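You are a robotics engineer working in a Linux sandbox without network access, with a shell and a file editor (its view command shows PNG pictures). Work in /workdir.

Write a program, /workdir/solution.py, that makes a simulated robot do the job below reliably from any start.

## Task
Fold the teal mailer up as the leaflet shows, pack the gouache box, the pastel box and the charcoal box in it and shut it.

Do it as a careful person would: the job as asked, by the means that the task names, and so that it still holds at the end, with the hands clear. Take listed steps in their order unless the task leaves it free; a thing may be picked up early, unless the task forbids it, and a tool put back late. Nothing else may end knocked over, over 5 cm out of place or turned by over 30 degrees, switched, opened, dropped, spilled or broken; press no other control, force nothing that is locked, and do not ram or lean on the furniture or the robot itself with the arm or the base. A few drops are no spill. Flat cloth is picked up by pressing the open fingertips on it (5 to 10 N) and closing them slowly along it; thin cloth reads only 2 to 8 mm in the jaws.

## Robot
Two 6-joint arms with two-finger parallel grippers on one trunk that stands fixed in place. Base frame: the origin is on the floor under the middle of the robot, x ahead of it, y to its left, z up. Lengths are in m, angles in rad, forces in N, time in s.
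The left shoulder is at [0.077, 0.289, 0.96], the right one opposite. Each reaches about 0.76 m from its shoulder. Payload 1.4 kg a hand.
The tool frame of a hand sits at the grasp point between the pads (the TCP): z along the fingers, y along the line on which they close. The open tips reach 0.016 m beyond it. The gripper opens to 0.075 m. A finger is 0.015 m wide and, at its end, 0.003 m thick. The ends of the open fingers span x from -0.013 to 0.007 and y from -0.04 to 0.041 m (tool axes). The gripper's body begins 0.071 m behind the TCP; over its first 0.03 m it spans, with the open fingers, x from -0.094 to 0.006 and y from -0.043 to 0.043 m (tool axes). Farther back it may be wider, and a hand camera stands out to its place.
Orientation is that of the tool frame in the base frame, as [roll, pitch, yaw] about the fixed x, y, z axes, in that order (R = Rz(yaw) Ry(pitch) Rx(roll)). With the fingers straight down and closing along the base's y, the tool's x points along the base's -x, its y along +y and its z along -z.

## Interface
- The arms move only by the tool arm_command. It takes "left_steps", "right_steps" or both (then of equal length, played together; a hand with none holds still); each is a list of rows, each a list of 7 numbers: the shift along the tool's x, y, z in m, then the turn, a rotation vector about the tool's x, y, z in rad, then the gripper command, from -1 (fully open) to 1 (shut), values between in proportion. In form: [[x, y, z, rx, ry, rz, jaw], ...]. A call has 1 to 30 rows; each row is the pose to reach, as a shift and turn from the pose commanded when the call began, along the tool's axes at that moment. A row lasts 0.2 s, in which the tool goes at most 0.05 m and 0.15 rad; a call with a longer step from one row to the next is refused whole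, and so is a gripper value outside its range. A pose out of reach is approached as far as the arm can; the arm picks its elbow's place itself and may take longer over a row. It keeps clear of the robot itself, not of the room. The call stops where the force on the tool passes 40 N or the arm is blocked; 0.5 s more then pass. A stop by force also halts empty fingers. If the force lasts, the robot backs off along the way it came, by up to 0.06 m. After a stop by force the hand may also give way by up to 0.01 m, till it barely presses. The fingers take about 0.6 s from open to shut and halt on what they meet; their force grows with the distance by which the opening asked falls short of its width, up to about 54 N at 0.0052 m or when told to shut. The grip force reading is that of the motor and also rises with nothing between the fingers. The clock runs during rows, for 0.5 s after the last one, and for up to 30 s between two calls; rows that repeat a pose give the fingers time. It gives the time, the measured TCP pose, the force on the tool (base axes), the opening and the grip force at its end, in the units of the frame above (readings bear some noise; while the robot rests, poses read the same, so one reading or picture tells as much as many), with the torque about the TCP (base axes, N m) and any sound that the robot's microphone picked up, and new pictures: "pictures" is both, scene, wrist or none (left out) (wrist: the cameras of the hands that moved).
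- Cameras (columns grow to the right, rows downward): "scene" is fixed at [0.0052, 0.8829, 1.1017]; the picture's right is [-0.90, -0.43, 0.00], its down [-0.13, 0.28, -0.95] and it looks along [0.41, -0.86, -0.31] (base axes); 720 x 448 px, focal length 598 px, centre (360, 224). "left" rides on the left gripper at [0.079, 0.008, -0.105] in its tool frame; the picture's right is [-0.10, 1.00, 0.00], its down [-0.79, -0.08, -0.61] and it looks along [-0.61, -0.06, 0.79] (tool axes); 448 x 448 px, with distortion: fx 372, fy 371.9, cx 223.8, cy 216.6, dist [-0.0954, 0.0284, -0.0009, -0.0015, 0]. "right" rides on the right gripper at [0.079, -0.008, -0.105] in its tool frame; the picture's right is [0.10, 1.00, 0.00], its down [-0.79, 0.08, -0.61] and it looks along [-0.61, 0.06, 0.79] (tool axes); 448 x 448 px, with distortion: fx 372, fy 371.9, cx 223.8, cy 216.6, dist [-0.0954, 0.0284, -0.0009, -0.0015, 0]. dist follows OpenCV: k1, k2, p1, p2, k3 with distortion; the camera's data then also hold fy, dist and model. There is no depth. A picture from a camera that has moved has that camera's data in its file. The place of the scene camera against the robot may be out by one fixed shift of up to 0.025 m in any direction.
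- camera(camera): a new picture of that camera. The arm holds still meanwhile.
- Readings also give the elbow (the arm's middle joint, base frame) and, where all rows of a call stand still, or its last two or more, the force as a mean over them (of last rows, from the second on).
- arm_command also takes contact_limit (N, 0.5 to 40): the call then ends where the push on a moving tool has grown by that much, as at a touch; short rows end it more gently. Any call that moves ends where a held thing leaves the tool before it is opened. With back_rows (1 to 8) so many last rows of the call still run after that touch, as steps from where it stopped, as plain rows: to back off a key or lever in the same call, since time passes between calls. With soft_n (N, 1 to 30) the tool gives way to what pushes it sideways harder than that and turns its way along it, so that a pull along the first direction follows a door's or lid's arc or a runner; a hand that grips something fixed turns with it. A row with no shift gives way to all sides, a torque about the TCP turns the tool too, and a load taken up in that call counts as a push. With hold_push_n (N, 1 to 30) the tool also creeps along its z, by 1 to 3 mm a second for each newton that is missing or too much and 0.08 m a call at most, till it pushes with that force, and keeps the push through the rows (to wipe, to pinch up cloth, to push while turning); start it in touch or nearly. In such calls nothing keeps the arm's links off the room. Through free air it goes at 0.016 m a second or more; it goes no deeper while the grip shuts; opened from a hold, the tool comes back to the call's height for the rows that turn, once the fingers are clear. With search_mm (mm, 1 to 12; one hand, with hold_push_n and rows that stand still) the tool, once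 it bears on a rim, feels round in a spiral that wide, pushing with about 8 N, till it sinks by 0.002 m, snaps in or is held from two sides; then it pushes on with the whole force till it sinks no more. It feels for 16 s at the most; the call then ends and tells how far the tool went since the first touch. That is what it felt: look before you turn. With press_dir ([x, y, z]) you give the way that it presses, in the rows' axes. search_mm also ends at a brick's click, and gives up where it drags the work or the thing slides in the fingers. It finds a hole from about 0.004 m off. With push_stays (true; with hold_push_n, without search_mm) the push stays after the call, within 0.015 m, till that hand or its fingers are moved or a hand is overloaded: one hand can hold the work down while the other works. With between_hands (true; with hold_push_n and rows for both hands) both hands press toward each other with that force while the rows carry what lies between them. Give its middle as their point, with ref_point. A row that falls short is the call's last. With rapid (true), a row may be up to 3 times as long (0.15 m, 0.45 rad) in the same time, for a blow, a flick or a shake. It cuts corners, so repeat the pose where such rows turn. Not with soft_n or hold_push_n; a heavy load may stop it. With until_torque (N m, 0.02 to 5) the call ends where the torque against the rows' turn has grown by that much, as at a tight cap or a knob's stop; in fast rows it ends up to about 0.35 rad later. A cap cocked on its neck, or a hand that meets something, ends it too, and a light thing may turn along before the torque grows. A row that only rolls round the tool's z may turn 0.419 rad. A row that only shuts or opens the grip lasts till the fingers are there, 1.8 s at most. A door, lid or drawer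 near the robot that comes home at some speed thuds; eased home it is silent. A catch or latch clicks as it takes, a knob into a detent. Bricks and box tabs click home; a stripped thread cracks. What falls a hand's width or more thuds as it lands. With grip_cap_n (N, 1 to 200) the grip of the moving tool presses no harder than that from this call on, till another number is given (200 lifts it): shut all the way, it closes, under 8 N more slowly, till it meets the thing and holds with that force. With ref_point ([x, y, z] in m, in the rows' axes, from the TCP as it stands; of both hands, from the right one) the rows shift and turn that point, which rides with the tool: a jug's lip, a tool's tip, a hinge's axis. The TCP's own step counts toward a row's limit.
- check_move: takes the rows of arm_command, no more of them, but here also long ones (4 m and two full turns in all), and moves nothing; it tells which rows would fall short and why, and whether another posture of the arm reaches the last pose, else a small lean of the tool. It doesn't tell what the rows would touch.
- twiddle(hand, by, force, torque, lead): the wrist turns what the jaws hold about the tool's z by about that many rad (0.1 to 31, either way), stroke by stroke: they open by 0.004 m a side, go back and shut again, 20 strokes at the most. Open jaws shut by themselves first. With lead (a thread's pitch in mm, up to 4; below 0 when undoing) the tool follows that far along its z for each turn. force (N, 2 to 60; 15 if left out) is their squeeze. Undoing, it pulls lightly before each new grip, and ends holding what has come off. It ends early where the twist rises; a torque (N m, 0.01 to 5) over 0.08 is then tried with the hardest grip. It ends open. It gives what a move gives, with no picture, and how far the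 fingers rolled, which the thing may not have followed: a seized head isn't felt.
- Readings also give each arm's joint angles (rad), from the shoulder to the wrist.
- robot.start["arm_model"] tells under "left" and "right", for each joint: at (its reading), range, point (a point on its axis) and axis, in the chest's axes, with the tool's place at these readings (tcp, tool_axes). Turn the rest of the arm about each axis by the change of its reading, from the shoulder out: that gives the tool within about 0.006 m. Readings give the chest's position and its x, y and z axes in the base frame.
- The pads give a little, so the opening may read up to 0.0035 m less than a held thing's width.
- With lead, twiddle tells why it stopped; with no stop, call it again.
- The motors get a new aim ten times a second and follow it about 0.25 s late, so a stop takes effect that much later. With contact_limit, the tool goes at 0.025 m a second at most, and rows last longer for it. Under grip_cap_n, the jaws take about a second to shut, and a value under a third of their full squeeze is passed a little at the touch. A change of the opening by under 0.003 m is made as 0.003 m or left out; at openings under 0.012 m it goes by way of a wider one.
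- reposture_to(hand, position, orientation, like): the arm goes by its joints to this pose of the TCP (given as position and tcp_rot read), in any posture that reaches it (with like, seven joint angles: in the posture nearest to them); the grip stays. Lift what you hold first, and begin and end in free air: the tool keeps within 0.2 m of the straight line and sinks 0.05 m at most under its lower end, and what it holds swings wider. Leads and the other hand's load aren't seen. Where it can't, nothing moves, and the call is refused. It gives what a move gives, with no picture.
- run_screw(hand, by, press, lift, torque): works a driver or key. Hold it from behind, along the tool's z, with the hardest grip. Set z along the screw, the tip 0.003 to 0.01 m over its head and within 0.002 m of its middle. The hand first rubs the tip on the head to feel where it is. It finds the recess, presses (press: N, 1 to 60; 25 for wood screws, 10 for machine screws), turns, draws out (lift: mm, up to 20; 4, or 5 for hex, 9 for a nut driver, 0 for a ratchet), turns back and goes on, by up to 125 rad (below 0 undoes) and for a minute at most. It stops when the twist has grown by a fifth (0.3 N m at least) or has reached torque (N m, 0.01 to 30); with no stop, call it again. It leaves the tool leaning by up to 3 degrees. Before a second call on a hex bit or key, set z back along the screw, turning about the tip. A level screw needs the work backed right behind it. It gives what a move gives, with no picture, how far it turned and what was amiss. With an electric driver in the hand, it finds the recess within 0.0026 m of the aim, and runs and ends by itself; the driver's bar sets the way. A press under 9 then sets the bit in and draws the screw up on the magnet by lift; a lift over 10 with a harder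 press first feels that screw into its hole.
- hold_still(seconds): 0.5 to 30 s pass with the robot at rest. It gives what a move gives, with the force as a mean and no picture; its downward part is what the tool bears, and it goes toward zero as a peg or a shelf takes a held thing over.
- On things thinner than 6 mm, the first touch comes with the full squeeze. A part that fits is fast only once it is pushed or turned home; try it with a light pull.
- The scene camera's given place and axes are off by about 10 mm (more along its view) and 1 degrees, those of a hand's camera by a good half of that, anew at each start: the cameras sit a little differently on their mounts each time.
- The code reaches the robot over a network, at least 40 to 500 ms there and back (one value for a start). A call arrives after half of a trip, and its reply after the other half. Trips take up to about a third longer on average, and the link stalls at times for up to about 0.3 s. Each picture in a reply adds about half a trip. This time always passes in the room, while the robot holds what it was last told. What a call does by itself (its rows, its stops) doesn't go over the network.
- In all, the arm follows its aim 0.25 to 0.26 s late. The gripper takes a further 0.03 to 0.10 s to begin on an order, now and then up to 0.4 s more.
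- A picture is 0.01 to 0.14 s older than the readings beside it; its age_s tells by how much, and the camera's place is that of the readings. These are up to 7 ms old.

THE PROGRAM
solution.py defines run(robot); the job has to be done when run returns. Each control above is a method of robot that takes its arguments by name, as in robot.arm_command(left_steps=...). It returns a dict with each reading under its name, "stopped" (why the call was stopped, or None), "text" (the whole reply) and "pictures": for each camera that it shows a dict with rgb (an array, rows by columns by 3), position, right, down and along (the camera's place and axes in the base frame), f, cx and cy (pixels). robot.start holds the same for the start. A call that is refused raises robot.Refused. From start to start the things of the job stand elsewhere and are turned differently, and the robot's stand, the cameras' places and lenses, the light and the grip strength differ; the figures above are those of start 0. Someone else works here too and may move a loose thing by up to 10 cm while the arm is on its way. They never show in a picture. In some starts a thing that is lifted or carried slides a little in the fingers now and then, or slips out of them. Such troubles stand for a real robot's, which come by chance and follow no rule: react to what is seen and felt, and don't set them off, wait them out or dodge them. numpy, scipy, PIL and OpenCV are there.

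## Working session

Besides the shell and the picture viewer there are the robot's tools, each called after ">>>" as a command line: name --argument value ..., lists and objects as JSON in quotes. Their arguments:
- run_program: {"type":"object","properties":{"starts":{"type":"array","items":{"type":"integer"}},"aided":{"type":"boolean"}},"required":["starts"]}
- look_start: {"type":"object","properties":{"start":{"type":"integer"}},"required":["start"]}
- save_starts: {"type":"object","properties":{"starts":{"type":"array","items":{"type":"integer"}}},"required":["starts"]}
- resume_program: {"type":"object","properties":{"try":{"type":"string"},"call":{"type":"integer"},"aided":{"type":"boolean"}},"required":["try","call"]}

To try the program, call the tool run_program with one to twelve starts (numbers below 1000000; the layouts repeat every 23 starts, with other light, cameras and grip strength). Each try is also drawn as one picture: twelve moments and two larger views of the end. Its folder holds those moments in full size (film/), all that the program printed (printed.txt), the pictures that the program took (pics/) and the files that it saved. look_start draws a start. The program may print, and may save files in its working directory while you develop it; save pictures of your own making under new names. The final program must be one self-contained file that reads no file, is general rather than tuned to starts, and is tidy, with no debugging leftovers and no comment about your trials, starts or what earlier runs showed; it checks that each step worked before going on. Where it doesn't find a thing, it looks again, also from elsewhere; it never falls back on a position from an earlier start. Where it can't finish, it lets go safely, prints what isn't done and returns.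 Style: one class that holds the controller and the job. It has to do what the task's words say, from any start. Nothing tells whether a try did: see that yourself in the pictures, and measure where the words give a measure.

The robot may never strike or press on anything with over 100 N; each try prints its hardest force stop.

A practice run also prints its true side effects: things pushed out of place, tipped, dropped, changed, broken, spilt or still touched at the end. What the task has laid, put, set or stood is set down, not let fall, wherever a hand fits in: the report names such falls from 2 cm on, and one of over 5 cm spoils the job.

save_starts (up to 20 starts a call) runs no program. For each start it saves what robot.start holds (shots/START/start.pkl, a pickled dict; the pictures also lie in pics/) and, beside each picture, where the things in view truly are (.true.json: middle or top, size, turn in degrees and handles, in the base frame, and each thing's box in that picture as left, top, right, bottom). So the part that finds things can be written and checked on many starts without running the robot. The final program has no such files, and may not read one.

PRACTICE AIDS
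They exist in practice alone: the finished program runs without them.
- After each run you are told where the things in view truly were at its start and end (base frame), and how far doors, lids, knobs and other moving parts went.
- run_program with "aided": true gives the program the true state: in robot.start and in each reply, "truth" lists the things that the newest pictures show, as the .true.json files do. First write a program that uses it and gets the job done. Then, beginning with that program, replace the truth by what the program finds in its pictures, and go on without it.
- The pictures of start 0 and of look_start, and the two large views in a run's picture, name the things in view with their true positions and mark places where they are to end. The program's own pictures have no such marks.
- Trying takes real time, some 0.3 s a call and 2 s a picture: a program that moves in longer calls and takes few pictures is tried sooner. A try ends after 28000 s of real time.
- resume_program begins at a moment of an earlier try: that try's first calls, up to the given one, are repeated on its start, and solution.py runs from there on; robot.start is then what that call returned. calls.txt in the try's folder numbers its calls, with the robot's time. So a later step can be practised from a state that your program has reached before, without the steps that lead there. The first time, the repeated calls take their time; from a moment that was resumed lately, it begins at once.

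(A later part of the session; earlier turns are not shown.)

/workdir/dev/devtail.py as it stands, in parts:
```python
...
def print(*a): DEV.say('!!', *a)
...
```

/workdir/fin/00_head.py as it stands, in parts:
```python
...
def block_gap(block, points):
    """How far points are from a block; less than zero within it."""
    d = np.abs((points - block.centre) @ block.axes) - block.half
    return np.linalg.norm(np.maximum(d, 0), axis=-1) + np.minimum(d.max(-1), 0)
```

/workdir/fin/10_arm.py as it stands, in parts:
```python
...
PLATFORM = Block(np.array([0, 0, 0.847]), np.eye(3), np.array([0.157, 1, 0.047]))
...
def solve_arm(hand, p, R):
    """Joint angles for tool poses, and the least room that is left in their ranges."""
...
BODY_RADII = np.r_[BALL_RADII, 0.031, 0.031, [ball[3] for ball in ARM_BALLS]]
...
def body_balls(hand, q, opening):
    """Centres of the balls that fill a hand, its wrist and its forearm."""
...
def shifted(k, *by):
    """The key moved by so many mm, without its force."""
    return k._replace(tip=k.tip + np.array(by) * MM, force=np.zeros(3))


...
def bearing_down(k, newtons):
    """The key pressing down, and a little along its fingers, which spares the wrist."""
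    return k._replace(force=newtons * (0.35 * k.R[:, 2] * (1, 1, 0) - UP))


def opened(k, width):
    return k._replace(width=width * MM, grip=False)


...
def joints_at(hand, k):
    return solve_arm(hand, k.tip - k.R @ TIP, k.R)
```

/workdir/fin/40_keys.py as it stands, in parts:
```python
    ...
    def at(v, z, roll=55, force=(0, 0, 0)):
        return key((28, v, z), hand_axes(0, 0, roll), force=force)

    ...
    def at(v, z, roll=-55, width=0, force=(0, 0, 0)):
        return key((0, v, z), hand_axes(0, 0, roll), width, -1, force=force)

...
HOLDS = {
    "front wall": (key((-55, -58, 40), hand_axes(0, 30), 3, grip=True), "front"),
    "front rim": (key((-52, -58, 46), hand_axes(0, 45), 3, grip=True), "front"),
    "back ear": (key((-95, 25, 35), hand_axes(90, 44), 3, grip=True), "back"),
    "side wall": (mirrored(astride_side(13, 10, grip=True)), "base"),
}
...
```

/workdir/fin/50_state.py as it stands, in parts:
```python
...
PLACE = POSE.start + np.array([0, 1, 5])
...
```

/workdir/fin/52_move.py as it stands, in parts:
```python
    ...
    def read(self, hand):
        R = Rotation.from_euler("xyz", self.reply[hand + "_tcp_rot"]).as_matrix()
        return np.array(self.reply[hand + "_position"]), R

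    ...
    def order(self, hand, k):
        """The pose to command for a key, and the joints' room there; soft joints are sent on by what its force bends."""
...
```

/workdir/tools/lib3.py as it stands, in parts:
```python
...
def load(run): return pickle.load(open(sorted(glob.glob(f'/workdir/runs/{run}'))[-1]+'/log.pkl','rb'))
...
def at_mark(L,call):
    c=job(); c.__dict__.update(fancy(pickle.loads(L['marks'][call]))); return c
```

>>> run_program --starts '[0,2,3,9,13,15,17,20]' --aided true

```text
start 0: the program ran to its end; ended at 1111 s after 645 calls; force stops 0; side effects: none; picture: runs/065_start0/film.png
truly, at the start (base frame, m): teal mailer middle [0.401, 0.204, 0.742], turned -21.0 degrees; gouache box middle [0.476, -0.061, 0.748], turned 106.0 degrees; teal mailer inside top [0.403, 0.208, 0.743], turned -21.0 degrees; pastel box middle [0.519, -0.226, 0.748], turned -174.0 degrees; charcoal box middle [0.324, -0.243, 0.748], turned 154.0 degrees; teal mailer front wall middle [0.368, 0.118, 0.742], turned to -0.0 degrees (shut 90.0, open 0.0); teal mailer left front ear middle [0.255, 0.163, 0.742], turned to -0.0 degrees (shut 90.0, open 0.0); teal mailer left outer wall middle [0.278, 0.252, 0.742], turned to -0.1 degrees (shut 90.0, open 0.0); teal mailer left wall top middle [0.244, 0.265, 0.742], turned to -0.0 degrees (shut 90.0, open 0.0); teal mailer right front ear middle [0.482, 0.075, 0.742], turned to -0.0 degrees (shut 90.0, open 0.0); teal mailer left inner wall middle [0.21, 0.278, 0.741], turned to -0.0 degrees (shut 90.0, open 0.0); teal mailer back wall middle [0.435, 0.29, 0.742], turned to -0.1 degrees (shut 90.0, open 0.0); teal mailer right outer wall middle [0.524, 0.156, 0.742], turned to -0.0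 degrees (shut 90.0, open 0.0); teal mailer left back ear middle [0.321, 0.333, 0.742], turned to -0.0 degrees (shut 90.0, open 0.0); teal mailer right wall top middle [0.559, 0.143, 0.742], turned to -0.0 degrees (shut 90.0, open 0.0); teal mailer right back ear middle [0.547, 0.245, 0.742], turned to -0.0 degrees (shut 90.0, open 0.0)
truly, at the end (base frame, m): teal mailer middle [0.418, 0.023, 0.741], turned -102.0 degrees; charcoal box middle [0.42, 0.025, 0.785], turned -103.0 degrees; teal mailer left wall top middle [0.439, 0.116, 0.808], turned to 94.0 degrees (shut 90.0, open 0.0); teal mailer left front ear middle [0.407, 0.123, 0.774], turned to 89.5 degrees (shut 90.0, open 0.0); teal mailer right wall top middle [0.398, -0.07, 0.808], turned to 91.9 degrees (shut 90.0, open 0.0); teal mailer left outer wall middle [0.44, 0.119, 0.775], turned to 89.6 degrees (shut 90.0, open 0.0); teal mailer left lid wing middle [0.438, 0.106, 0.781], turned to 92.2 degrees (shut 90.0, open 0.0); teal mailer right outer wall middle [0.397, -0.074, 0.775], turned to 89.6 degrees (shut 90.0, open 0.0); teal mailer right inner wall middle [0.399, -0.067, 0.775], turned to 87.5 degrees (shut 90.0, open 0.0); teal mailer right lid wing middle [0.401, -0.062, 0.781], turned to 92.1 degrees (shut 90.0, open 0.0); teal mailer front wall middle [0.36, 0.035, 0.775], turned to 89.4 degrees (shut 90.0, open 0.0); teal mailer tuck flap middle [0.363, 0.035, 0.774], turned to 88.2 degrees (shut 90.0, open 0.0); teal mailer right back ear middle [0.429, -0.077, 0.773], turned to 89.5 degrees (shut 90.0, open 0.0); teal mailer lid middle [0.419, 0.022, 0.806], turned to 91.4 degrees (shut 90.0, open 0.0); green segment middle [0.379, 0.579, 0.752], turned 94.0 degrees; teal mailer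 back wall middle [0.476, 0.01, 0.775], turned to 90.9 degrees (shut 90.0, open 0.0)
truly, parts that move: teal mailer front wall turns from 90 (shut) to 0 (open) degrees: -0 at the start, -0 to 148.4 on the way, 89.4 at the end; teal mailer left front ear turns from 90 (shut) to 0 (open) degrees: -0 at the start, -27.9 to 151.6 on the way, 89.5 at the end; teal mailer left outer wall turns from 90 (shut) to 0 (open) degrees: -0.1 at the start, -0.1 to 90.4 on the way, 89.6 at the end; teal mailer left wall top turns from 90 (shut) to 0 (open) degrees: -0 at the start, -0.1 to 98.4 on the way, 94 at the end; teal mailer right front ear turns from 90 (shut) to 0 (open) degrees: -0 at the start, -27.9 to 154.2 on the way, 89.5 at the end; teal mailer left inner wall turns from 90 (shut) to 0 (open) degrees: -0 at the start, -0.1 to 100.2 on the way, 85.3 at the end; teal mailer back wall turns from 90 (shut) to 0 (open) degrees: -0.1 at the start, -0.1 to 142.9 on the way, 90.9 at the end; teal mailer right outer wall turns from 90 (shut) to 0 (open) degrees: -0 at the start, -0 to 90.4 on the way, 89.6 at the end

start 2: the program ran to its end; ended at 1627 s after 687 calls; force stops 8, the hardest at 45 N; side effects: gift box flap is still touched; gift box left dust is still touched; gift box front is still touched; gift box left front ear is still touched; picture: runs/065_start2/film.png
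truly, at the start (base frame, m): teal mailer middle [0.304, 0.169, 0.741], turned -104.0 degrees; gouache box middle [0.481, -0.074, 0.748], turned 156.0 degrees; teal mailer inside top [0.308, 0.168, 0.743], turned -104.0 degrees; pastel box middle [0.271, -0.153, 0.748], turned -83.0 degrees; charcoal box middle [0.423, -0.208, 0.748], turned 47.0 degrees; teal mailer right outer wall middle [0.274, 0.041, 0.741], turned to -0.0 degrees (shut 90.0, open 0.0); teal mailer back wall middle [0.395, 0.147, 0.741], turned to -0.0 degrees (shut 90.0, open 0.0); teal mailer right back ear middle [0.365, 0.03, 0.741], turned to 0.0 degrees (shut 90.0, open 0.0); teal mailer right inner wall middle [0.256, -0.03, 0.741], turned to 0.0 degrees (shut 90.0, open 0.0); teal mailer front wall middle [0.215, 0.191, 0.741], turned to 0.0 degrees (shut 90.0, open 0.0); teal mailer right wall top middle [0.265, 0.005, 0.741], turned to 0.0 degrees (shut 90.0, open 0.0); teal mailer right front ear middle [0.187, 0.072, 0.741], turned to -0.0 degrees (shut 90.0, open 0.0); teal mailer lid middle [0.483, 0.126, 0.741], turned to -0.0 degrees (shut 90.0, open 0.0); teal mailer right lid wing middle [0.457, 0.017, 0.741], turned to 0.0 degrees (shut 90.0, open 0.0); teal mailer left outer wall middle [0.335, 0.297, 0.741], turned to -0.0 degrees (shut 90.0, open 0.0); teal mailer left back ear middle [0.421, 0.266, 0.741], turned to 0.0 degrees (shut 90.0, open 0.0)
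truly, at the end (base frame, m): teal mailer middle [0.274, -0.093, 0.931], turned 7.0 degrees; gouache box middle [0.467, -0.241, 0.748], turned -171.0 degrees; pastel box middle [0.455, -0.343, 0.748], turned -156.0 degrees; charcoal box middle [0.306, -0.328, 0.748], turned -37.0 degrees; teal mailer lid middle [0.254, 0.031, 0.864], turned to -15.2 degrees (shut 90.0, open 0.0); teal mailer back wall middle [0.266, -0.057, 0.874], turned to 90.3 degrees (shut 90.0, open 0.0); teal mailer right wall top middle [0.36, -0.015, 0.929], turned to 93.4 degrees (shut 90.0, open 0.0); teal mailer front wall middle [0.273, -0.062, 0.992], turned to 89.3 degrees (shut 90.0, open 0.0); teal mailer right inner wall middle [0.36, -0.048, 0.928], turned to 86.0 degrees (shut 90.0, open 0.0); teal mailer right back ear middle [0.362, -0.048, 0.895], turned to 89.5 degrees (shut 90.0, open 0.0); teal mailer right outer wall middle [0.367, -0.047, 0.928], turned to 89.6 degrees (shut 90.0, open 0.0); teal mailer right front ear middle [0.366, -0.05, 0.961], turned to 89.5 degrees (shut 90.0, open 0.0); teal mailer right lid wing middle [0.365, 0.047, 0.862], turned to 10.2 degrees (shut 90.0, open 0.0); teal mailer left back ear middle [0.17, -0.072, 0.905], turned to 81.5 degrees (shut 90.0, open 0.0); teal mailer left front ear middle [0.173, -0.074, 0.971], turned to 81.0 degrees (shut 90.0, open 0.0); teal mailer left lid wing middle [0.143, 0.018, 0.87], turned to 0.6 degrees (shut 90.0, open 0.0)
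truly, parts that move: teal mailer right outer wall turns from 90 (shut) to 0 (open) degrees: -0 at the start, -0 to 90.4 on the way, 89.6 at the end; teal mailer back wall turns from 90 (shut) to 0 (open) degrees: -0 at the start, -0.3 to 144.1 on the way, 90.3 at the end; teal mailer right back ear turns from 90 (shut) to 0 (open) degrees: 0 at the start, -17.7 to 142.9 on the way, 89.5 at the end; teal mailer right inner wall turns from 90 (shut) to 0 (open) degrees: 0 at the start, -0.1 to 111.6 on the way, 86 at the end; teal mailer front wall turns from 90 (shut) to 0 (open) degrees: 0 at the start, 0 to 146.7 on the way, 89.3 at the end; teal mailer right wall top turns from 90 (shut) to 0 (open) degrees: 0 at the start, -0.1 to 99.4 on the way, 93.4 at the end; teal mailer right front ear turns from 90 (shut) to 0 (open) degrees: -0 at the start, -24.3 to 155.6 on the way, 89.5 at the end; teal mailer lid turns from 90 (shut) to 0 (open) degrees: -0 at the start, -35 to 9.1 on the way, -15.2 at the end

start 3: the program ran to its end; ended at 1232 s after 628 calls; force stops 0; side effects: none; picture: runs/065_start3/film.png
truly, at the start (base frame, m): teal mailer middle [0.441, 0.113, 0.741], turned -63.0 degrees; gouache box middle [0.539, -0.309, 0.748], turned -178.0 degrees; teal mailer inside top [0.445, 0.115, 0.743], turned -63.0 degrees; pastel box middle [0.411, -0.343, 0.748], turned 30.0 degrees; charcoal box middle [0.449, -0.143, 0.748], turned -25.0 degrees; teal mailer left front ear middle [0.305, 0.18, 0.741], turned to -0.0 degrees (shut 90.0, open 0.0); teal mailer front wall middle [0.359, 0.071, 0.741], turned to 0.0 degrees (shut 90.0, open 0.0); teal mailer left outer wall middle [0.381, 0.231, 0.741], turned to -0.0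 degrees (shut 90.0, open 0.0); teal mailer left wall top middle [0.365, 0.264, 0.741], turned to 0.0 degrees (shut 90.0, open 0.0); teal mailer right front ear middle [0.415, -0.036, 0.741], turned to -0.0 degrees (shut 90.0, open 0.0); teal mailer left inner wall middle [0.348, 0.296, 0.741], turned to 0.0 degrees (shut 90.0, open 0.0); teal mailer right outer wall middle [0.501, -0.005, 0.741], turned to -0.0 degrees (shut 90.0, open 0.0); teal mailer left back ear middle [0.468, 0.262, 0.741], turned to 0.0 degrees (shut 90.0, open 0.0); teal mailer back wall middle [0.524, 0.155, 0.741], turned to -0.0 degrees (shut 90.0, open 0.0); teal mailer right wall top middle [0.517, -0.038, 0.741], turned to 0.0 degrees (shut 90.0, open 0.0); teal mailer right inner wall middle [0.534, -0.07, 0.741], turned to 0.0 degrees (shut 90.0, open 0.0)
truly, at the end (base frame, m): teal mailer middle [0.419, 0.024, 0.741], turned -103.0 degrees; gouache box middle [0.422, 0.024, 0.751], turned -103.0 degrees; pastel box middle [0.421, 0.023, 0.768], turned 77.0 degrees; charcoal box middle [0.422, 0.026, 0.785], turned 77.0 degrees; teal mailer left wall top middle [0.44, 0.117, 0.808], turned to 91.7 degrees (shut 90.0, open 0.0); teal mailer left front ear middle [0.407, 0.124, 0.774], turned to 89.5 degrees (shut 90.0, open 0.0); teal mailer right wall top middle [0.398, -0.069, 0.809], turned to 87.2 degrees (shut 90.0, open 0.0); teal mailer left outer wall middle [0.44, 0.12, 0.775], turned to 89.6 degrees (shut 90.0, open 0.0); teal mailer left lid wing middle [0.439, 0.108, 0.781], turned to 92.4 degrees (shut 90.0, open 0.0); teal mailer left inner wall middle [0.439, 0.113, 0.775], turned to 87.6 degrees (shut 90.0, open 0.0); teal mailer right outer wall middle [0.397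, -0.072, 0.775], turned to 89.6 degrees (shut 90.0, open 0.0); teal mailer right inner wall middle [0.399, -0.065, 0.776], turned to 92.2 degrees (shut 90.0, open 0.0); teal mailer right lid wing middle [0.401, -0.06, 0.781], turned to 92.4 degrees (shut 90.0, open 0.0); teal mailer front wall middle [0.361, 0.037, 0.775], turned to 89.3 degrees (shut 90.0, open 0.0); teal mailer tuck flap middle [0.364, 0.037, 0.774], turned to 88.4 degrees (shut 90.0, open 0.0); teal mailer lid middle [0.419, 0.024, 0.806], turned to 91.2 degrees (shut 90.0, open 0.0)
truly, parts that move: teal mailer left front ear turns from 90 (shut) to 0 (open) degrees: -0 at the start, -27.1 to 153.8 on the way, 89.5 at the end; teal mailer front wall turns from 90 (shut) to 0 (open) degrees: 0 at the start, 0 to 147.6 on the way, 89.3 at the end; teal mailer left outer wall turns from 90 (shut) to 0 (open) degrees: -0 at the start, -0.3 to 90.4 on the way, 89.6 at the end; teal mailer left wall top turns from 90 (shut) to 0 (open) degrees: 0 at the start, -0.1 to 99.7 on the way, 91.7 at the end; teal mailer right front ear turns from 90 (shut) to 0 (open) degrees: -0 at the start, -27.1 to 152 on the way, 89.5 at the end; teal mailer left inner wall turns from 90 (shut) to 0 (open) degrees: 0 at the start, -0.1 to 111 on the way, 87.6 at the end; teal mailer right outer wall turns from 90 (shut) to 0 (open) degrees: -0 at the start, -0 to 90.4 on the way, 89.6 at the end; teal mailer left back ear turns from 90 (shut) to 0 (open) degrees: 0 at the start, -14 to 143.6 on the way, 89.5 at the end

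start 9: the program ran to its end; ended at 616 s after 306 calls; force stops 0; side effects: none; picture: runs/065_start9/film.png
truly, at the start (base frame, m): teal mailer middle [0.356, 0.16, 0.742], turned -84.0 degrees; gouache box middle [0.43, -0.187, 0.748], turned -92.0 degrees; teal mailer inside top [0.36, 0.16, 0.743], turned -84.0 degrees; pastel box middle [0.299, -0.192, 0.748], turned 59.0 degrees; charcoal box middle [0.424, -0.336, 0.748], turned 176.0 degrees; teal mailer right front ear middle [0.278, 0.03, 0.742], turned to -0.0 degrees (shut 90.0, open 0.0); teal mailer right inner wall middle [0.378, -0.044, 0.742], turned to -0.0 degrees (shut 90.0, open 0.0); teal mailer front wall middle [0.265, 0.15, 0.742], turned to -0.0 degrees (shut 90.0, open 0.0); teal mailer right outer wall middle [0.37, 0.029, 0.742], turned to 0.0 degrees (shut 90.0, open 0.0); teal mailer right wall top middle [0.374, -0.008, 0.742], turned to -0.0 degrees (shut 90.0, open 0.0); teal mailer right back ear middle [0.46, 0.049, 0.742], turned to -0.0 degrees (shut 90.0, open 0.0); teal mailer left front ear middle [0.253, 0.271, 0.742], turned to -0.0 degrees (shut 90.0, open 0.0); teal mailer back wall middle [0.448, 0.169, 0.742], turned to 0.0 degrees (shut 90.0, open 0.0); teal mailer left outer wall middle [0.343, 0.291, 0.742], turned to 0.0 degrees (shut 90.0, open 0.0); leaflet middle [0.684, -0.189, 0.873], turned -91.0 degrees; teal mailer left wall top middle [0.339, 0.328, 0.742], turned to -0.0 degrees (shut 90.0, open 0.0)
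truly, at the end (base frame, m): teal mailer middle [0.373, 0.061, 0.741], turned 8.0 degrees; gouache box middle [0.399, -0.371, 0.748], turned 107.0 degrees; teal mailer inside top [0.373, 0.065, 0.743], turned 8.0 degrees; pastel box middle [0.295, -0.359, 0.748], turned -44.0 degrees; charcoal box middle [0.476, -0.328, 0.748], turned -94.0 degrees; teal mailer front wall middle [0.382, 0.001, 0.775], turned to 88.4 degrees (shut 90.0, open 0.0); teal mailer right front ear middle [0.502, 0.012, 0.773], turned to -13.0 degrees (shut 90.0, open 0.0); teal mailer lid middle [0.362, 0.144, 0.863], turned to -0.1 degrees (shut 90.0, open 0.0); teal mailer back wall middle [0.364, 0.126, 0.774], turned to 78.2 degrees (shut 90.0, open 0.0); teal mailer left front ear middle [0.263, -0.021, 0.773], turned to -12.9 degrees (shut 90.0, open 0.0); teal mailer right outer wall middle [0.504, 0.079, 0.742], turned to 0.1 degrees (shut 90.0, open 0.0); teal mailer right lid wing middle [0.473, 0.16, 0.864], turned to 0.2 degrees (shut 90.0, open 0.0); teal mailer tuck flap middle [0.36, 0.155, 0.949], turned to 13.4 degrees (shut 90.0, open 0.0); teal mailer right back ear middle [0.484, 0.143, 0.773], turned to -0.7 degrees (shut 90.0, open 0.0); teal mailer right wall top middle [0.541, 0.084, 0.742], turned to -0.0 degrees (shut 90.0, open 0.0); teal mailer left outer wall middle [0.243, 0.043, 0.742], turned to 0.0 degrees (shut 90.0, open 0.0)
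truly, parts that move: teal mailer right front ear turns from 90 (shut) to 0 (open) degrees: -0 at the start, -27.8 to -0 on the way, -13 at the end; teal mailer right inner wall turns from 90 (shut) to 0 (open) degrees: -0 at the start, -0 to 0.1 on the way, -0 at the end; teal mailer front wall turns from 90 (shut) to 0 (open) degrees: -0 at the start, -0 to 148.3 on the way, 88.4 at the end; teal mailer right outer wall turns from 90 (shut) to 0 (open) degrees: 0 at the start, 0 to 0.6 on the way, 0.1 at the end; teal mailer right wall top turns from 90 (shut) to 0 (open) degrees: -0 at the start, -0.1 to -0 on the way, -0 at the end; teal mailer right back ear turns from 90 (shut) to 0 (open) degrees: -0 at the start, -14.4 to 0.2 on the way, -0.7 at the end; teal mailer left front ear turns from 90 (shut) to 0 (open) degrees: -0 at the start, -27.8 to -0 on the way, -12.9 at the end; teal mailer back wall turns from 90 (shut) to 0 (open) degrees: 0 at the start, -0.1 to 142.9 on the way, 78.2 at the end

start 13: the program ran to its end; ended at 1223 s after 619 calls; force stops 0; side effects: none; picture: runs/065_start13/film.png
truly, at the start (base frame, m): teal mailer middle [0.346, 0.093, 0.741], turned -76.0 degrees; gouache box middle [0.513, -0.175, 0.748], turned -27.0 degrees; teal mailer inside top [0.35, 0.094, 0.743], turned -76.0 degrees; pastel box middle [0.37, -0.172, 0.75], turned -135.0 degrees; charcoal box middle [0.407, -0.312, 0.748], turned -148.0 degrees; teal mailer front wall middle [0.257, 0.071, 0.741], turned to 0.0 degrees (shut 90.0, open 0.0); teal mailer right inner wall middle [0.397, -0.105, 0.741], turned to -0.0 degrees (shut 90.0, open 0.0); teal mailer right front ear middle [0.288, -0.047, 0.741], turned to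 -0.0 degrees (shut 90.0, open 0.0); teal mailer right wall top middle [0.388, -0.07, 0.742], turned to -0.0 degrees (shut 90.0, open 0.0); teal mailer right outer wall middle [0.379, -0.035, 0.742], turned to 0.0 degrees (shut 90.0, open 0.0); teal mailer left front ear middle [0.228, 0.189, 0.741], turned to -0.0 degrees (shut 90.0, open 0.0); teal mailer left outer wall middle [0.314, 0.221, 0.741], turned to 0.0 degrees (shut 90.0, open 0.0); teal mailer back wall middle [0.436, 0.116, 0.741], turned to -0.0 degrees (shut 90.0, open 0.0); teal mailer right back ear middle [0.464, -0.002, 0.741], turned to -0.0 degrees (shut 90.0, open 0.0); teal mailer left wall top middle [0.305, 0.257, 0.741], turned to 0.0 degrees (shut 90.0, open 0.0); teal mailer left back ear middle [0.405, 0.233, 0.741], turned to 0.0 degrees (shut 90.0, open 0.0)
truly, at the end (base frame, m): teal mailer middle [0.411, 0.024, 0.741], turned -102.0 degrees; pastel box middle [0.41, 0.03, 0.768], turned -101.0 degrees; charcoal box middle [0.416, 0.036, 0.785], turned -101.0 degrees; teal mailer left wall top middle [0.431, 0.118, 0.808], turned to 93.4 degrees (shut 90.0, open 0.0); teal mailer left front ear middle [0.398, 0.124, 0.774], turned to 89.5 degrees (shut 90.0, open 0.0); teal mailer right wall top middle [0.392, -0.069, 0.809], turned to 89.9 degrees (shut 90.0, open 0.0); teal mailer left outer wall middle [0.431, 0.121, 0.775], turned to 89.6 degrees (shut 90.0, open 0.0); teal mailer left lid wing middle [0.43, 0.109, 0.781], turned to 91.3 degrees (shut 90.0, open 0.0); teal mailer left inner wall middle [0.43, 0.114, 0.775], turned to 86.0 degrees (shut 90.0, open 0.0); teal mailer right outer wall middle [0.391, -0.072, 0.775], turned to 89.6 degrees (shut 90.0, open 0.0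); teal mailer right inner wall middle [0.393, -0.065, 0.776], turned to 89.5 degrees (shut 90.0, open 0.0); teal mailer right lid wing middle [0.395, -0.059, 0.781], turned to 93.7 degrees (shut 90.0, open 0.0); teal mailer front wall middle [0.353, 0.036, 0.775], turned to 89.3 degrees (shut 90.0, open 0.0); teal mailer tuck flap middle [0.356, 0.036, 0.774], turned to 88.4 degrees (shut 90.0, open 0.0); teal mailer lid middle [0.411, 0.024, 0.806], turned to 91.2 degrees (shut 90.0, open 0.0); violet segment middle [0.309, 0.579, 0.752], turned -101.0 degrees
truly, parts that move: teal mailer front wall turns from 90 (shut) to 0 (open) degrees: 0 at the start, 0 to 146 on the way, 89.3 at the end; teal mailer right inner wall turns from 90 (shut) to 0 (open) degrees: -0 at the start, -0 to 110.2 on the way, 89.5 at the end; teal mailer right front ear turns from 90 (shut) to 0 (open) degrees: -0 at the start, -22.4 to 154.1 on the way, 89.5 at the end; teal mailer right wall top turns from 90 (shut) to 0 (open) degrees: -0 at the start, -0.1 to 98.1 on the way, 89.9 at the end; teal mailer right outer wall turns from 90 (shut) to 0 (open) degrees: 0 at the start, 0 to 90.4 on the way, 89.6 at the end; teal mailer left front ear turns from 90 (shut) to 0 (open) degrees: -0 at the start, -22.4 to 145.7 on the way, 89.5 at the end; teal mailer left outer wall turns from 90 (shut) to 0 (open) degrees: 0 at the start, -0.1 to 90.4 on the way, 89.6 at the end; teal mailer back wall turns from 90 (shut) to 0 (open) degrees: -0 at the start, -0.1 to 143.6 on the way, 91.1 at the end

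start 15: the program ran to its end; ended at 1675 s after 867 calls; force stops 0; side effects: pastel box on the floor; charcoal box on the floor; picture: runs/065_start15/film.png
truly, at the start (base frame, m): teal mailer middle [0.327, 0.127, 0.741], turned -24.0 degrees; gouache box middle [0.72, -0.096, 0.748], turned 29.0 degrees; teal mailer inside top [0.328, 0.13, 0.743], turned -24.0 degrees; pastel box middle [0.565, -0.22, 0.748], turned -52.0 degrees; charcoal box middle [0.579, -0.085, 0.748], turned 129.0 degrees; teal mailer front wall middle [0.29, 0.042, 0.741], turned to 0.0 degrees (shut 90.0, open 0.0); teal mailer back wall middle [0.364, 0.212, 0.741], turned to -0.0 degrees (shut 90.0, open 0.0); teal mailer left outer wall middle [0.206, 0.18, 0.741], turned to -0.0 degrees (shut 90.0, open 0.0); teal mailer right outer wall middle [0.448, 0.074, 0.741], turned to -0.0 degrees (shut 90.0, open 0.0); teal mailer left front ear middle [0.179, 0.092, 0.741], turned to -0.0 degrees (shut 90.0, open 0.0); teal mailer right front ear middle [0.401, -0.005, 0.741], turned to -0.0 degrees (shut 90.0, open 0.0); teal mailer left back ear middle [0.252, 0.259, 0.741], turned to 0.0 degrees (shut 90.0, open 0.0); teal mailer right back ear middle [0.474, 0.162, 0.741], turned to 0.0 degrees (shut 90.0, open 0.0); teal mailer left wall top middle [0.172, 0.195, 0.741], turned to 0.0 degrees (shut 90.0, open 0.0); teal mailer right wall top middle [0.481, 0.059, 0.741], turned to 0.0 degrees (shut 90.0, open 0.0); teal mailer lid middle [0.4, 0.295, 0.741], turned to -0.0 degrees (shut 90.0, open 0.0)
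truly, at the end (base frame, m): teal mailer middle [0.44, 0.009, 0.741], turned -81.0 degrees; gouache box middle [0.439, 0.005, 0.751], turned 98.0 degrees; teal mailer inside top [0.444, 0.01, 0.743], turned -81.0 degrees; teal mailer tuck flap middle [0.532, 0.023, 0.949], turned to 12.2 degrees (shut 90.0, open 0.0); teal mailer lid middle [0.514, 0.02, 0.864], turned to -16.4 degrees (shut 90.0, open 0.0); teal mailer right lid wing middle [0.531, -0.09, 0.864], turned to 0.2 degrees (shut 90.0, open 0.0); teal mailer right wall top middle [0.454, -0.085, 0.808], turned to 92.1 degrees (shut 90.0, open 0.0); teal mailer right inner wall middle [0.454, -0.081, 0.775], turned to 87.3 degrees (shut 90.0, open 0.0); teal mailer right front ear middle [0.422, -0.09, 0.774], turned to 89.5 degrees (shut 90.0, open 0.0); teal mailer right outer wall middle [0.455, -0.088, 0.775], turned to 89.6 degrees (shut 90.0, open 0.0); teal mailer front wall middle [0.381, 0.0, 0.775], turned to 89.3 degrees (shut 90.0, open 0.0); teal mailer right back ear middle [0.486, -0.08, 0.774], turned to 89.5 degrees (shut 90.0, open 0.0); teal mailer back wall middle [0.498, 0.018, 0.775], turned to 90.1 degrees (shut 90.0, open 0.0); teal mailer left wall top middle [0.425, 0.103, 0.808], turned to 91.7 degrees (shut 90.0, open 0.0); teal mailer left lid wing middle [0.497, 0.131, 0.864], turned to 0.1 degrees (shut 90.0, open 0.0); teal mailer left inner wall middle [0.426, 0.099, 0.775], turned to 87.7 degrees (shut 90.0, open 0.0)
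truly, parts that move: teal mailer front wall turns from 90 (shut) to 0 (open) degrees: 0 at the start, 0 to 145.4 on the way, 89.3 at the end; teal mailer back wall turns from 90 (shut) to 0 (open) degrees: -0 at the start, -1 to 142.8 on the way, 90.1 at the end; teal mailer left outer wall turns from 90 (shut) to 0 (open) degrees: -0 at the start, -0 to 90.4 on the way, 89.6 at the end; teal mailer right outer wall turns from 90 (shut) to 0 (open) degrees: -0 at the start, -0 to 90.4 on the way, 89.6 at the end; teal mailer left front ear turns from 90 (shut) to 0 (open) degrees: -0 at the start, -20.8 to 147.5 on the way, 89.5 at the end; teal mailer right front ear turns from 90 (shut) to 0 (open) degrees: -0 at the start, -20.8 to 157 on the way, 89.5 at the end; teal mailer left back ear turns from 90 (shut) to 0 (open) degrees: 0 at the start, -14 to 150.8 on the way, 89.5 at the end; teal mailer right back ear turns from 90 (shut) to 0 (open) degrees: 0 at the start, -14 to 138.5 on the way, 89.5 at the end

start 17: the program ran to its end; ended at 1459 s after 624 calls; force stops 1, the hardest at 40 N; side effects: none; picture: runs/065_start17/film.png
truly, at the start (base frame, m): teal mailer middle [0.431, -0.035, 0.742], turned -56.0 degrees; gouache box middle [0.548, -0.27, 0.751], turned 109.0 degrees; teal mailer inside top [0.434, -0.032, 0.743], turned -56.0 degrees; pastel box middle [0.363, -0.328, 0.748], turned 59.0 degrees; charcoal box middle [0.461, -0.34, 0.748], turned -101.0 degrees; teal mailer left front ear middle [0.287, 0.015, 0.741], turned to 0.0 degrees (shut 90.0, open 0.0); teal mailer left outer wall middle [0.357, 0.075, 0.742], turned to -0.0 degrees (shut 90.0, open 0.0); teal mailer left wall top middle [0.337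, 0.106, 0.742], turned to -0.0 degrees (shut 90.0, open 0.0); teal mailer left inner wall middle [0.316, 0.136, 0.742], turned to -0.0 degrees (shut 90.0, open 0.0); teal mailer front wall middle [0.354, -0.086, 0.741], turned to 0.0 degrees (shut 90.0, open 0.0); teal mailer left back ear middle [0.439, 0.117, 0.742], turned to 0.0 degrees (shut 90.0, open 0.0); teal mailer right front ear middle [0.423, -0.186, 0.741], turned to -0.0 degrees (shut 90.0, open 0.0); teal mailer back wall middle [0.508, 0.017, 0.742], turned to -0.0 degrees (shut 90.0, open 0.0); teal mailer right inner wall middle [0.545, -0.205, 0.741], turned to -0.0 degrees (shut 90.0, open 0.0); teal mailer right wall top middle [0.525, -0.175, 0.742], turned to -0.0 degrees (shut 90.0, open 0.0); teal mailer right outer wall middle [0.504, -0.144, 0.742], turned to 0.0 degrees (shut 90.0, open 0.0)
truly, at the end (base frame, m): teal mailer middle [0.411, 0.046, 0.741], turned -107.0 degrees; gouache box middle [0.54, -0.449, 0.748], turned -171.0 degrees; teal mailer inside top [0.415, 0.045, 0.743], turned -107.0 degrees; pastel box middle [0.354, -0.416, 0.748], turned 6.0 degrees; charcoal box middle [0.492, -0.39, 0.748], turned -135.0 degrees; teal mailer right lid wing middle [0.475, -0.091, 0.859], turned to 0.1 degrees (shut 90.0, open 0.0); teal mailer right inner wall middle [0.35, -0.15, 0.742], turned to -0.1 degrees (shut 90.0, open 0.0); teal mailer right wall top middle [0.36, -0.115, 0.742], turned to -0.0 degrees (shut 90.0, open 0.0); teal mailer right back ear middle [0.427, -0.06, 0.781], turned to 86.6 degrees (shut 90.0, open 0.0); teal mailer right outer wall middle [0.371, -0.08, 0.742], turned to 0.2 degrees (shut 90.0, open 0.0); teal mailer right front ear middle [0.352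, -0.034, 0.773], turned to 91.2 degrees (shut 90.0, open 0.0); teal mailer lid middle [0.508, 0.016, 0.858], turned to 4.9 degrees (shut 90.0, open 0.0); teal mailer tuck flap middle [0.528, 0.009, 0.943], turned to 9.6 degrees (shut 90.0, open 0.0); teal mailer back wall middle [0.479, 0.025, 0.773], turned to 67.6 degrees (shut 90.0, open 0.0); teal mailer front wall middle [0.355, 0.064, 0.775], turned to 91.6 degrees (shut 90.0, open 0.0); teal mailer left front ear middle [0.407, 0.142, 0.773], turned to 98.9 degrees (shut 90.0, open 0.0)
truly, parts that move: teal mailer left front ear turns from 90 (shut) to 0 (open) degrees: 0 at the start, -52.7 to 170.1 on the way, 98.9 at the end; teal mailer left outer wall turns from 90 (shut) to 0 (open) degrees: -0 at the start, -0.1 to 0.7 on the way, 0.3 at the end; teal mailer left wall top turns from 90 (shut) to 0 (open) degrees: -0 at the start, -0.3 to 0.1 on the way, 0.1 at the end; teal mailer left inner wall turns from 90 (shut) to 0 (open) degrees: -0 at the start, -0.2 to -0 on the way, -0.1 at the end; teal mailer front wall turns from 90 (shut) to 0 (open) degrees: 0 at the start, 0 to 154.6 on the way, 91.6 at the end; teal mailer left back ear turns from 90 (shut) to 0 (open) degrees: 0 at the start, -5.6 to 134.6 on the way, 62 at the end; teal mailer right front ear turns from 90 (shut) to 0 (open) degrees: -0 at the start, -52.7 to 157.6 on the way, 91.2 at the end; teal mailer back wall turns from 90 (shut) to 0 (open) degrees: -0 at the start, -0 to 138.3 on the way, 67.6 at the end

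start 20: the program ran to its end; ended at 735 s after 384 calls; force stops 3, the hardest at 40 N; side effects: none; picture: runs/065_start20/film.png
truly, at the start (base frame, m): teal mailer middle [0.344, 0.182, 0.741], turned -86.0 degrees; gouache box middle [0.486, -0.192, 0.748], turned 172.0 degrees; teal mailer inside top [0.348, 0.183, 0.743], turned -86.0 degrees; pastel box middle [0.305, -0.193, 0.748], turned -2.0 degrees; charcoal box middle [0.395, -0.244, 0.748], turned -97.0 degrees; teal mailer right outer wall middle [0.354, 0.051, 0.741], turned to -0.0 degrees (shut 90.0, open 0.0); teal mailer right front ear middle [0.262, 0.055, 0.741], turned to -0.0 degrees (shut 90.0, open 0.0); teal mailer front wall middle [0.252, 0.176, 0.741], turned to -0.0 degrees (shut 90.0, open 0.0); teal mailer right inner wall middle [0.359, -0.022, 0.741], turned to 0.0 degrees (shut 90.0, open 0.0); teal mailer right wall top middle [0.356, 0.014, 0.741], turned to 0.0 degrees (shut 90.0, open 0.0); teal mailer right back ear middle [0.444, 0.068, 0.741], turned to 0.0 degrees (shut 90.0, open 0.0); teal mailer back wall middle [0.436, 0.189, 0.741], turned to -0.0 degrees (shut 90.0, open 0.0); teal mailer left front ear middle [0.244, 0.297, 0.741], turned to -0.0 degrees (shut 90.0, open 0.0); teal mailer left outer wall middle [0.335, 0.314, 0.741], turned to -0.0 degrees (shut 90.0, open 0.0); teal mailer right lid wing middle [0.535, 0.084, 0.741], turned to 0.0 degrees (shut 90.0, open 0.0); teal mailer left back ear middle [0.426, 0.31, 0.741], turned to 0.0 degrees (shut 90.0, open 0.0)
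truly, at the end (base frame, m): teal mailer middle [0.371, 0.07, 0.741], turned 3.0 degrees; gouache box middle [0.279, -0.331, 0.748], turned 112.0 degrees; teal mailer inside top [0.371, 0.074, 0.743], turned 3.0 degrees; charcoal box middle [0.267, -0.182, 0.748], turned 120.0 degrees; teal mailer tuck flap middle [0.367, 0.16, 0.95], turned to 12.6 degrees (shut 90.0, open 0.0); teal mailer front wall middle [0.374, 0.009, 0.775], turned to 84.8 degrees (shut 90.0, open 0.0); teal mailer left front ear middle [0.254, -0.001, 0.773], turned to -8.1 degrees (shut 90.0, open 0.0); teal mailer lid middle [0.368, 0.151, 0.864], turned to 0.4 degrees (shut 90.0, open 0.0); teal mailer left lid wing middle [0.256, 0.146, 0.864], turned to 0.2 degrees (shut 90.0, open 0.0); teal mailer back wall middle [0.368, 0.136, 0.775], turned to 79.6 degrees (shut 90.0, open 0.0); teal mailer left outer wall middle [0.239, 0.064, 0.742], turned to 0.3 degrees (shut 90.0, open 0.0); teal mailer right front ear middle [0.495, 0.011, 0.773], turned to -8.1 degrees (shut 90.0, open 0.0); teal mailer left back ear middle [0.247, 0.133, 0.772], turned to -8.2 degrees (shut 90.0, open 0.0); teal mailer right lid wing middle [0.479, 0.157, 0.864], turned to 0.2 degrees (shut 90.0, open 0.0); teal mailer left wall top middle [0.203, 0.063, 0.742], turned to -0.1 degrees (shut 90.0, open 0.0); teal mailer left inner wall middle [0.166, 0.061, 0.742], turned to -0.1 degrees (shut 90.0, open 0.0)
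truly, parts that move: teal mailer right outer wall turns from 90 (shut) to 0 (open) degrees: -0 at the start, -0 to 0.6 on the way, 0.1 at the end; teal mailer right front ear turns from 90 (shut) to 0 (open) degrees: -0 at the start, -20.4 to 0.1 on the way, -8.1 at the end; teal mailer front wall turns from 90 (shut) to 0 (open) degrees: -0 at the start, -0 to 145.3 on the way, 84.8 at the end; teal mailer right inner wall turns from 90 (shut) to 0 (open) degrees: 0 at the start, -0.1 to 0.1 on the way, -0.1 at the end; teal mailer right wall top turns from 90 (shut) to 0 (open) degrees: 0 at the start, -0.1 to 0 on the way, -0 at the end; teal mailer right back ear turns from 90 (shut) to 0 (open) degrees: 0 at the start, -23.2 to 0.2 on the way, -8.2 at the end; teal mailer back wall turns from 90 (shut) to 0 (open) degrees: -0 at the start, -0.1 to 146.3 on the way, 79.6 at the end; teal mailer left front ear turns from 90 (shut) to 0 (open) degrees: -0 at the start, -20.4 to 0.1 on the way, -8.1 at the end
```

```bash
cd /workdir; cat > tools/bad.py <<'EOF'
import sys,glob
for d in sorted(glob.glob(f'/workdir/runs/{sys.argv[1]}_start*')):
    L=open(d+'/log.txt').read().split('\n'); print('==',d[-12:],L[-2][:90])
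    step='';mark=''
    for l in L:
        if l.startswith('#'): mark=l
        elif l.startswith('  ') and not l.startswith('   '): step=l.strip()
        if 'BAD' in l or l.startswith('!!') or 'Error' in l: print(' ',mark,step,'|',l.strip()[:int(sys.argv[2]) if sys.argv[2:] else 130])
EOF
python3 tools/bad.py 065 120
```

```text
== s/065_start0 calls 645 robot time 1111.2 real 1154 done: ['lid']
  #353 press_side right | look 11 r8 m0.43 @479,83,-90 err -0,2,-0 T=13(7) lfe=87(100) lbe=79(91) rt=94 ri=86(92) BAD
== /065_start13 calls 619 robot time 1223.3 real 1192 done: ['lid']
== /065_start15 calls 867 robot time 1666.9 real 1466 done: ['gouache box']
  #72 move_box pastel 0 50 | !! clearing: the right hand cannot reach its aim
  #131 move_box pastel 0 50 | !! clearing: the right hand cannot reach its aim
  #172 move_box pastel 0 50 | !! clearing: the right hand cannot reach its aim
  #213 move_box pastel 0 50 | !! clearing: the right hand cannot reach its aim
  #253 move_box pastel 0 50 | !! clearing: the right hand cannot reach its aim
  #642 survey | !! pastel box: the pastel box is not to be seen
  #681 survey | !! pastel box: the pastel box is not to be seen
  #708 survey | !! pastel box: the pastel box is not to be seen
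  #708 survey | look 27 r5 m0.52 @430,5,-83 err -1,1,-1 lt=92(76) lfe=90(69) lbe=90?(66) ri=87(97) BAD
  #735 survey | !! pastel box: the pastel box is not to be seen
  #763 survey | !! pastel box: the pastel box is not to be seen
  #790 survey | !! pastel box: the pastel box is not to be seen
  #790 survey | look 30 r5 m0.49 @431,4,-83 err -1,0,-1 lt=92(63) lfe=90(102) rt=92(84) BAD
  #816 survey | !! pastel box: the pastel box is not to be seen
  #839 survey | !! pastel box: the pastel box is not to be seen
  #839 survey | look 32 r5 m0.59 @431,5,-82 err 0,1,-1 lt=92(77) ri=87(99) rbe=90(101) BAD
  #839 File "solution.py", line 2160, in until | raise RuntimeError(f"{what}: it does not come right")
  #839 File "solution.py", line 2160, in until | RuntimeError: pastel box: it does not come right
== /065_start17 calls 624 robot time 1458.7 real 1528 done: ['left ears']
  #73 move_box pastel 0 50 | !! clearing: the pastel box is not in the fingers
  #73 move_box pastel 0 50 | look 0 r2 m0.38 @448,-21,-56 err 11,9,0 BAD
  #116 move_box gouache 50 | !! clearing: the gouache box has been moved
  #116 move_box gouache 50 | look 1 r6 m0.42 @435,-21,-56 err -2,9,0 F=0(6) lo=-0(5) lt=-0(-8) lfe=0(8) BAD
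  #214 pinch_up front | !! front and back walls: the right hand was stopped: stopped in row 9 (right hand): the force on the tool passed its lim
  #214 pinch_up front | look 7 r2 m0.55 @417,-28,1 err 1,11,1 F=11(13) BAD
  #247 raise_walls | look 9 l3 m0.51 @424,-24,3 err -0,-2,0 F=149 lfe=-31(-8) rfe=-31(-8) BAD
  #247 raise_walls | look 10 r9 m0.35 @427,0,10 err 5,-5,1 F=92 B=66 L=12(17) T=13(-2) lo=0(5) li=-0(-5) lfe=-28(-25) lbe=-1(7) lw=-1(-13) rf
  #313 carry left 12 | look 11 r5 m0.50 @473,97,-102 err 14,8,1 BAD
  #313 carry left 12 | look 12 r2 m0.36 @464,90,-101 err 4,-0,1 B=59 rfe=92(78) rbe=87 BAD
  #399 lean_lid | !! right side wall: the right hand was stopped: out of reach
  #399 lean_lid | look 14 r2 m0.39 @475,78,-104 err 5,-6,0 B=81 BAD
  #418 lean_lid | !! right side wall: the mailer is not to be made out
  #418 lean_lid | look 15 r8 m0.47 @535,58,-79 err 11,3,0 F=92(96) L=4 T=10 lfe=99(89) lbe=65 ri=-0(4) BAD
  #489 take_hold right back ear | !! right side wall: the left hand has no hold on the back ear
  #489 take_hold right back ear | look 17 r3 m0.45 @402,55,-99 err 7,1,1 lbe=62(65) BAD
  #518 take_hold right back ear | !! right side wall: the left hand has no hold on the back ear
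  #518 take_hold right back ear | look 18 r2 m0.40 @406,52,-101 err 7,-1,1 rfe=91(95) rbe=87(92) BAD
  #538 take_hold right back ear | !! right side wall: the left hand has no hold on the back ear
  #538 take_hold right back ear | look 19 r3 m0.42 @411,49,-103 err 5,-4,1 B=71 BAD
  #560 take_hold right back ear | !! right side wall: the left hand has no hold on the back ear
  #560 take_hold right back ear | look 20 r2 m0.60 @424,48,-107 err 12,-4,-1 F=92(83) BAD
  #581 take_hold right back ear | !! right side wall: the left hand has no hold on the back ear
  #581 File "solution.py", line 1539, in look | raise RuntimeError("the mailer is not to be made out")
  #581 File "solution.py", line 1539, in look | RuntimeError: the mailer is not to be made out
== s/065_start2 calls 687 robot time 1626.7 real 1787 done: ['left ears']
  #160 push left -70 | !! front and back walls: the left hand was stopped: stopped in row 9 (left hand): the force on the tool passed its limit
  #184 push left -70 | !! front and back walls: the left hand was stopped: stopped in row 9 (left hand): the force on the tool passed its limit
  #197 push left -70 | !! front and back walls: the left hand was stopped: stopped in row 6 (left hand): the force on the tool passed its limit
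  #211 push left 70 | !! front and back walls: the left hand was stopped: stopped in row 5 (left hand): the force on the tool passed its limit
  #226 push left -70 | !! front and back walls: the left hand was stopped: stopped in row 5 (left hand): the force on the tool passed its limit
  #240 push left -70 | !! front and back walls: the left hand was stopped: stopped in row 7 (left hand): the force on the tool passed its limit
  #274 pinch_up front | !! front and back walls: the right hand was stopped: stopped in row 9 (right hand): the force on the tool passed its lim
  #474 press_side right | !! right side wall: the right hand was stopped: out of reach
  #570 take_hold left front wall | !! right side wall: the right hand has no hold on the front wall
  #590 take_hold left front wall | !! right side wall: the right hand was stopped: stopped in row 4 (right hand): the force on the tool passed its limit at
  #607 carry right 12 | look 27 l5 m0.59 @354,96,-97 err -2,-0,-1 lt=0?(-5) rt=86(76) ri=94(99) rbe=90(68) BAD
  #607 press_side right | !! right side wall: the right hand was stopped: out of reach
  #607 File "solution.py", line 1539, in look | raise RuntimeError("the mailer is not to be made out")
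  #607 File "solution.py", line 1539, in look | RuntimeError: the mailer is not to be made out
== /065_start20 calls 384 robot time 732.4 real 740 done: ['front and back walls']
  #162 push left -70 | !! front and back walls: the left hand was stopped: stopped in row 11 (left hand): the force on the tool passed its limi
  #176 push left -70 | !! front and back walls: the left hand was stopped: stopped in row 6 (left hand): the force on the tool passed its limit
  #190 push left -70 | !! front and back walls: the left hand was stopped: stopped in row 7 (left hand): the force on the tool passed its limit
  #308 take_hold right front wall | !! right ears: the left hand was stopped: out of reach
  #330 take_hold right front wall | !! right ears: the left hand was stopped: out of reach
  #346 take_hold right front wall | !! right ears: the left hand was stopped: out of reach
  #367 take_hold right front wall | !! right ears: the left hand was stopped: out of reach
  #367 File "solution.py", line 2160, in until | raise RuntimeError(f"{what}: it does not come right")
  #367 File "solution.py", line 2160, in until | RuntimeError: right ears: it does not come right
== s/065_start3 calls 628 robot time 1231.4 real 1173 done: ['lid']
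  #72 move_box pastel 0 50 | !! clearing: the pastel box is not in the fingers
== s/065_start9 calls 306 robot time 613.0 real 660 done: ['front and back walls']
  #254 take_hold right front wall | !! right ears: the left hand was stopped: out of reach
  #269 take_hold right front wall | !! right ears: the left hand was stopped: out of reach
  #282 take_hold right front wall | !! right ears: the left hand was stopped: out of reach
  #295 take_hold right front wall | !! right ears: the left hand was stopped: out of reach
  #295 File "solution.py", line 2160, in until | raise RuntimeError(f"{what}: it does not come right")
  #295 File "solution.py", line 2160, in until | RuntimeError: right ears: it does not come right
```

```bash
cd /workdir && sed -n '255,260p' runs/065_start9/calls.txt | cut -c1-260; grep -n -i "reach" runs/065_start*/calls.txt | cut -c1-200 | head -3; cat > /tmp/t.py <<'EOF'
exec(open('/workdir/tools/lib3.py').read())
for r,m in (('065_start9',254),('065_start20',308)):
    L=load(r); c=at_mark(L,m); k=HOLDS['front wall'][0]; wide=opened(k,40)
    for kk in (shifted(wide,0,0,60),wide,k,bearing_down(k,9)):
        K,=c.at('right',kk); p,R,room=c.order('left',K); print(r,c.x[PLACE],solve_arm('left',p,R)[0],round(float(room),2), round(1000*(block_gap(PLATFORM,body_balls('left',joints_at('left',K)[0],K.width))-BODY_RADII)[:-3].min()))
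EOF
python3 /tmp/t.py
```

```text
255 484.7 s arm_command
256 487.5 s arm_command
257 492.3 s arm_command
258 496.6 s arm_command
259 498.1 s arm_command
260 498.9 s arm_command
065_start9 [0.367 0.06  0.147] [-0.98   0.425  0.23  -0.94   0.475  1.108] 0.91 26
065_start9 [0.367 0.06  0.147] [-0.982  0.541  0.325 -1.15   0.475  1.111] 0.95 21
065_start9 [0.367 0.06  0.147] [-0.982  0.541  0.325 -1.15   0.475  1.111] 0.95 21
065_start9 [0.367 0.06  0.147] [-0.975  0.583  0.351 -1.121  0.463  1.108] 0.95 21
065_start20 [0.364 0.057 0.066] [-0.955  0.401  0.287 -0.979  0.403  1.003] 0.94 17
065_start20 [0.364 0.057 0.066] [-0.957  0.523  0.38  -1.193  0.403  1.005] 1.05 12
065_start20 [0.364 0.057 0.066] [-0.957  0.523  0.38  -1.193  0.403  1.005] 1.05 12
065_start20 [0.364 0.057 0.066] [-0.951  0.563  0.404 -1.171  0.399  1.003] 1.05 12
```

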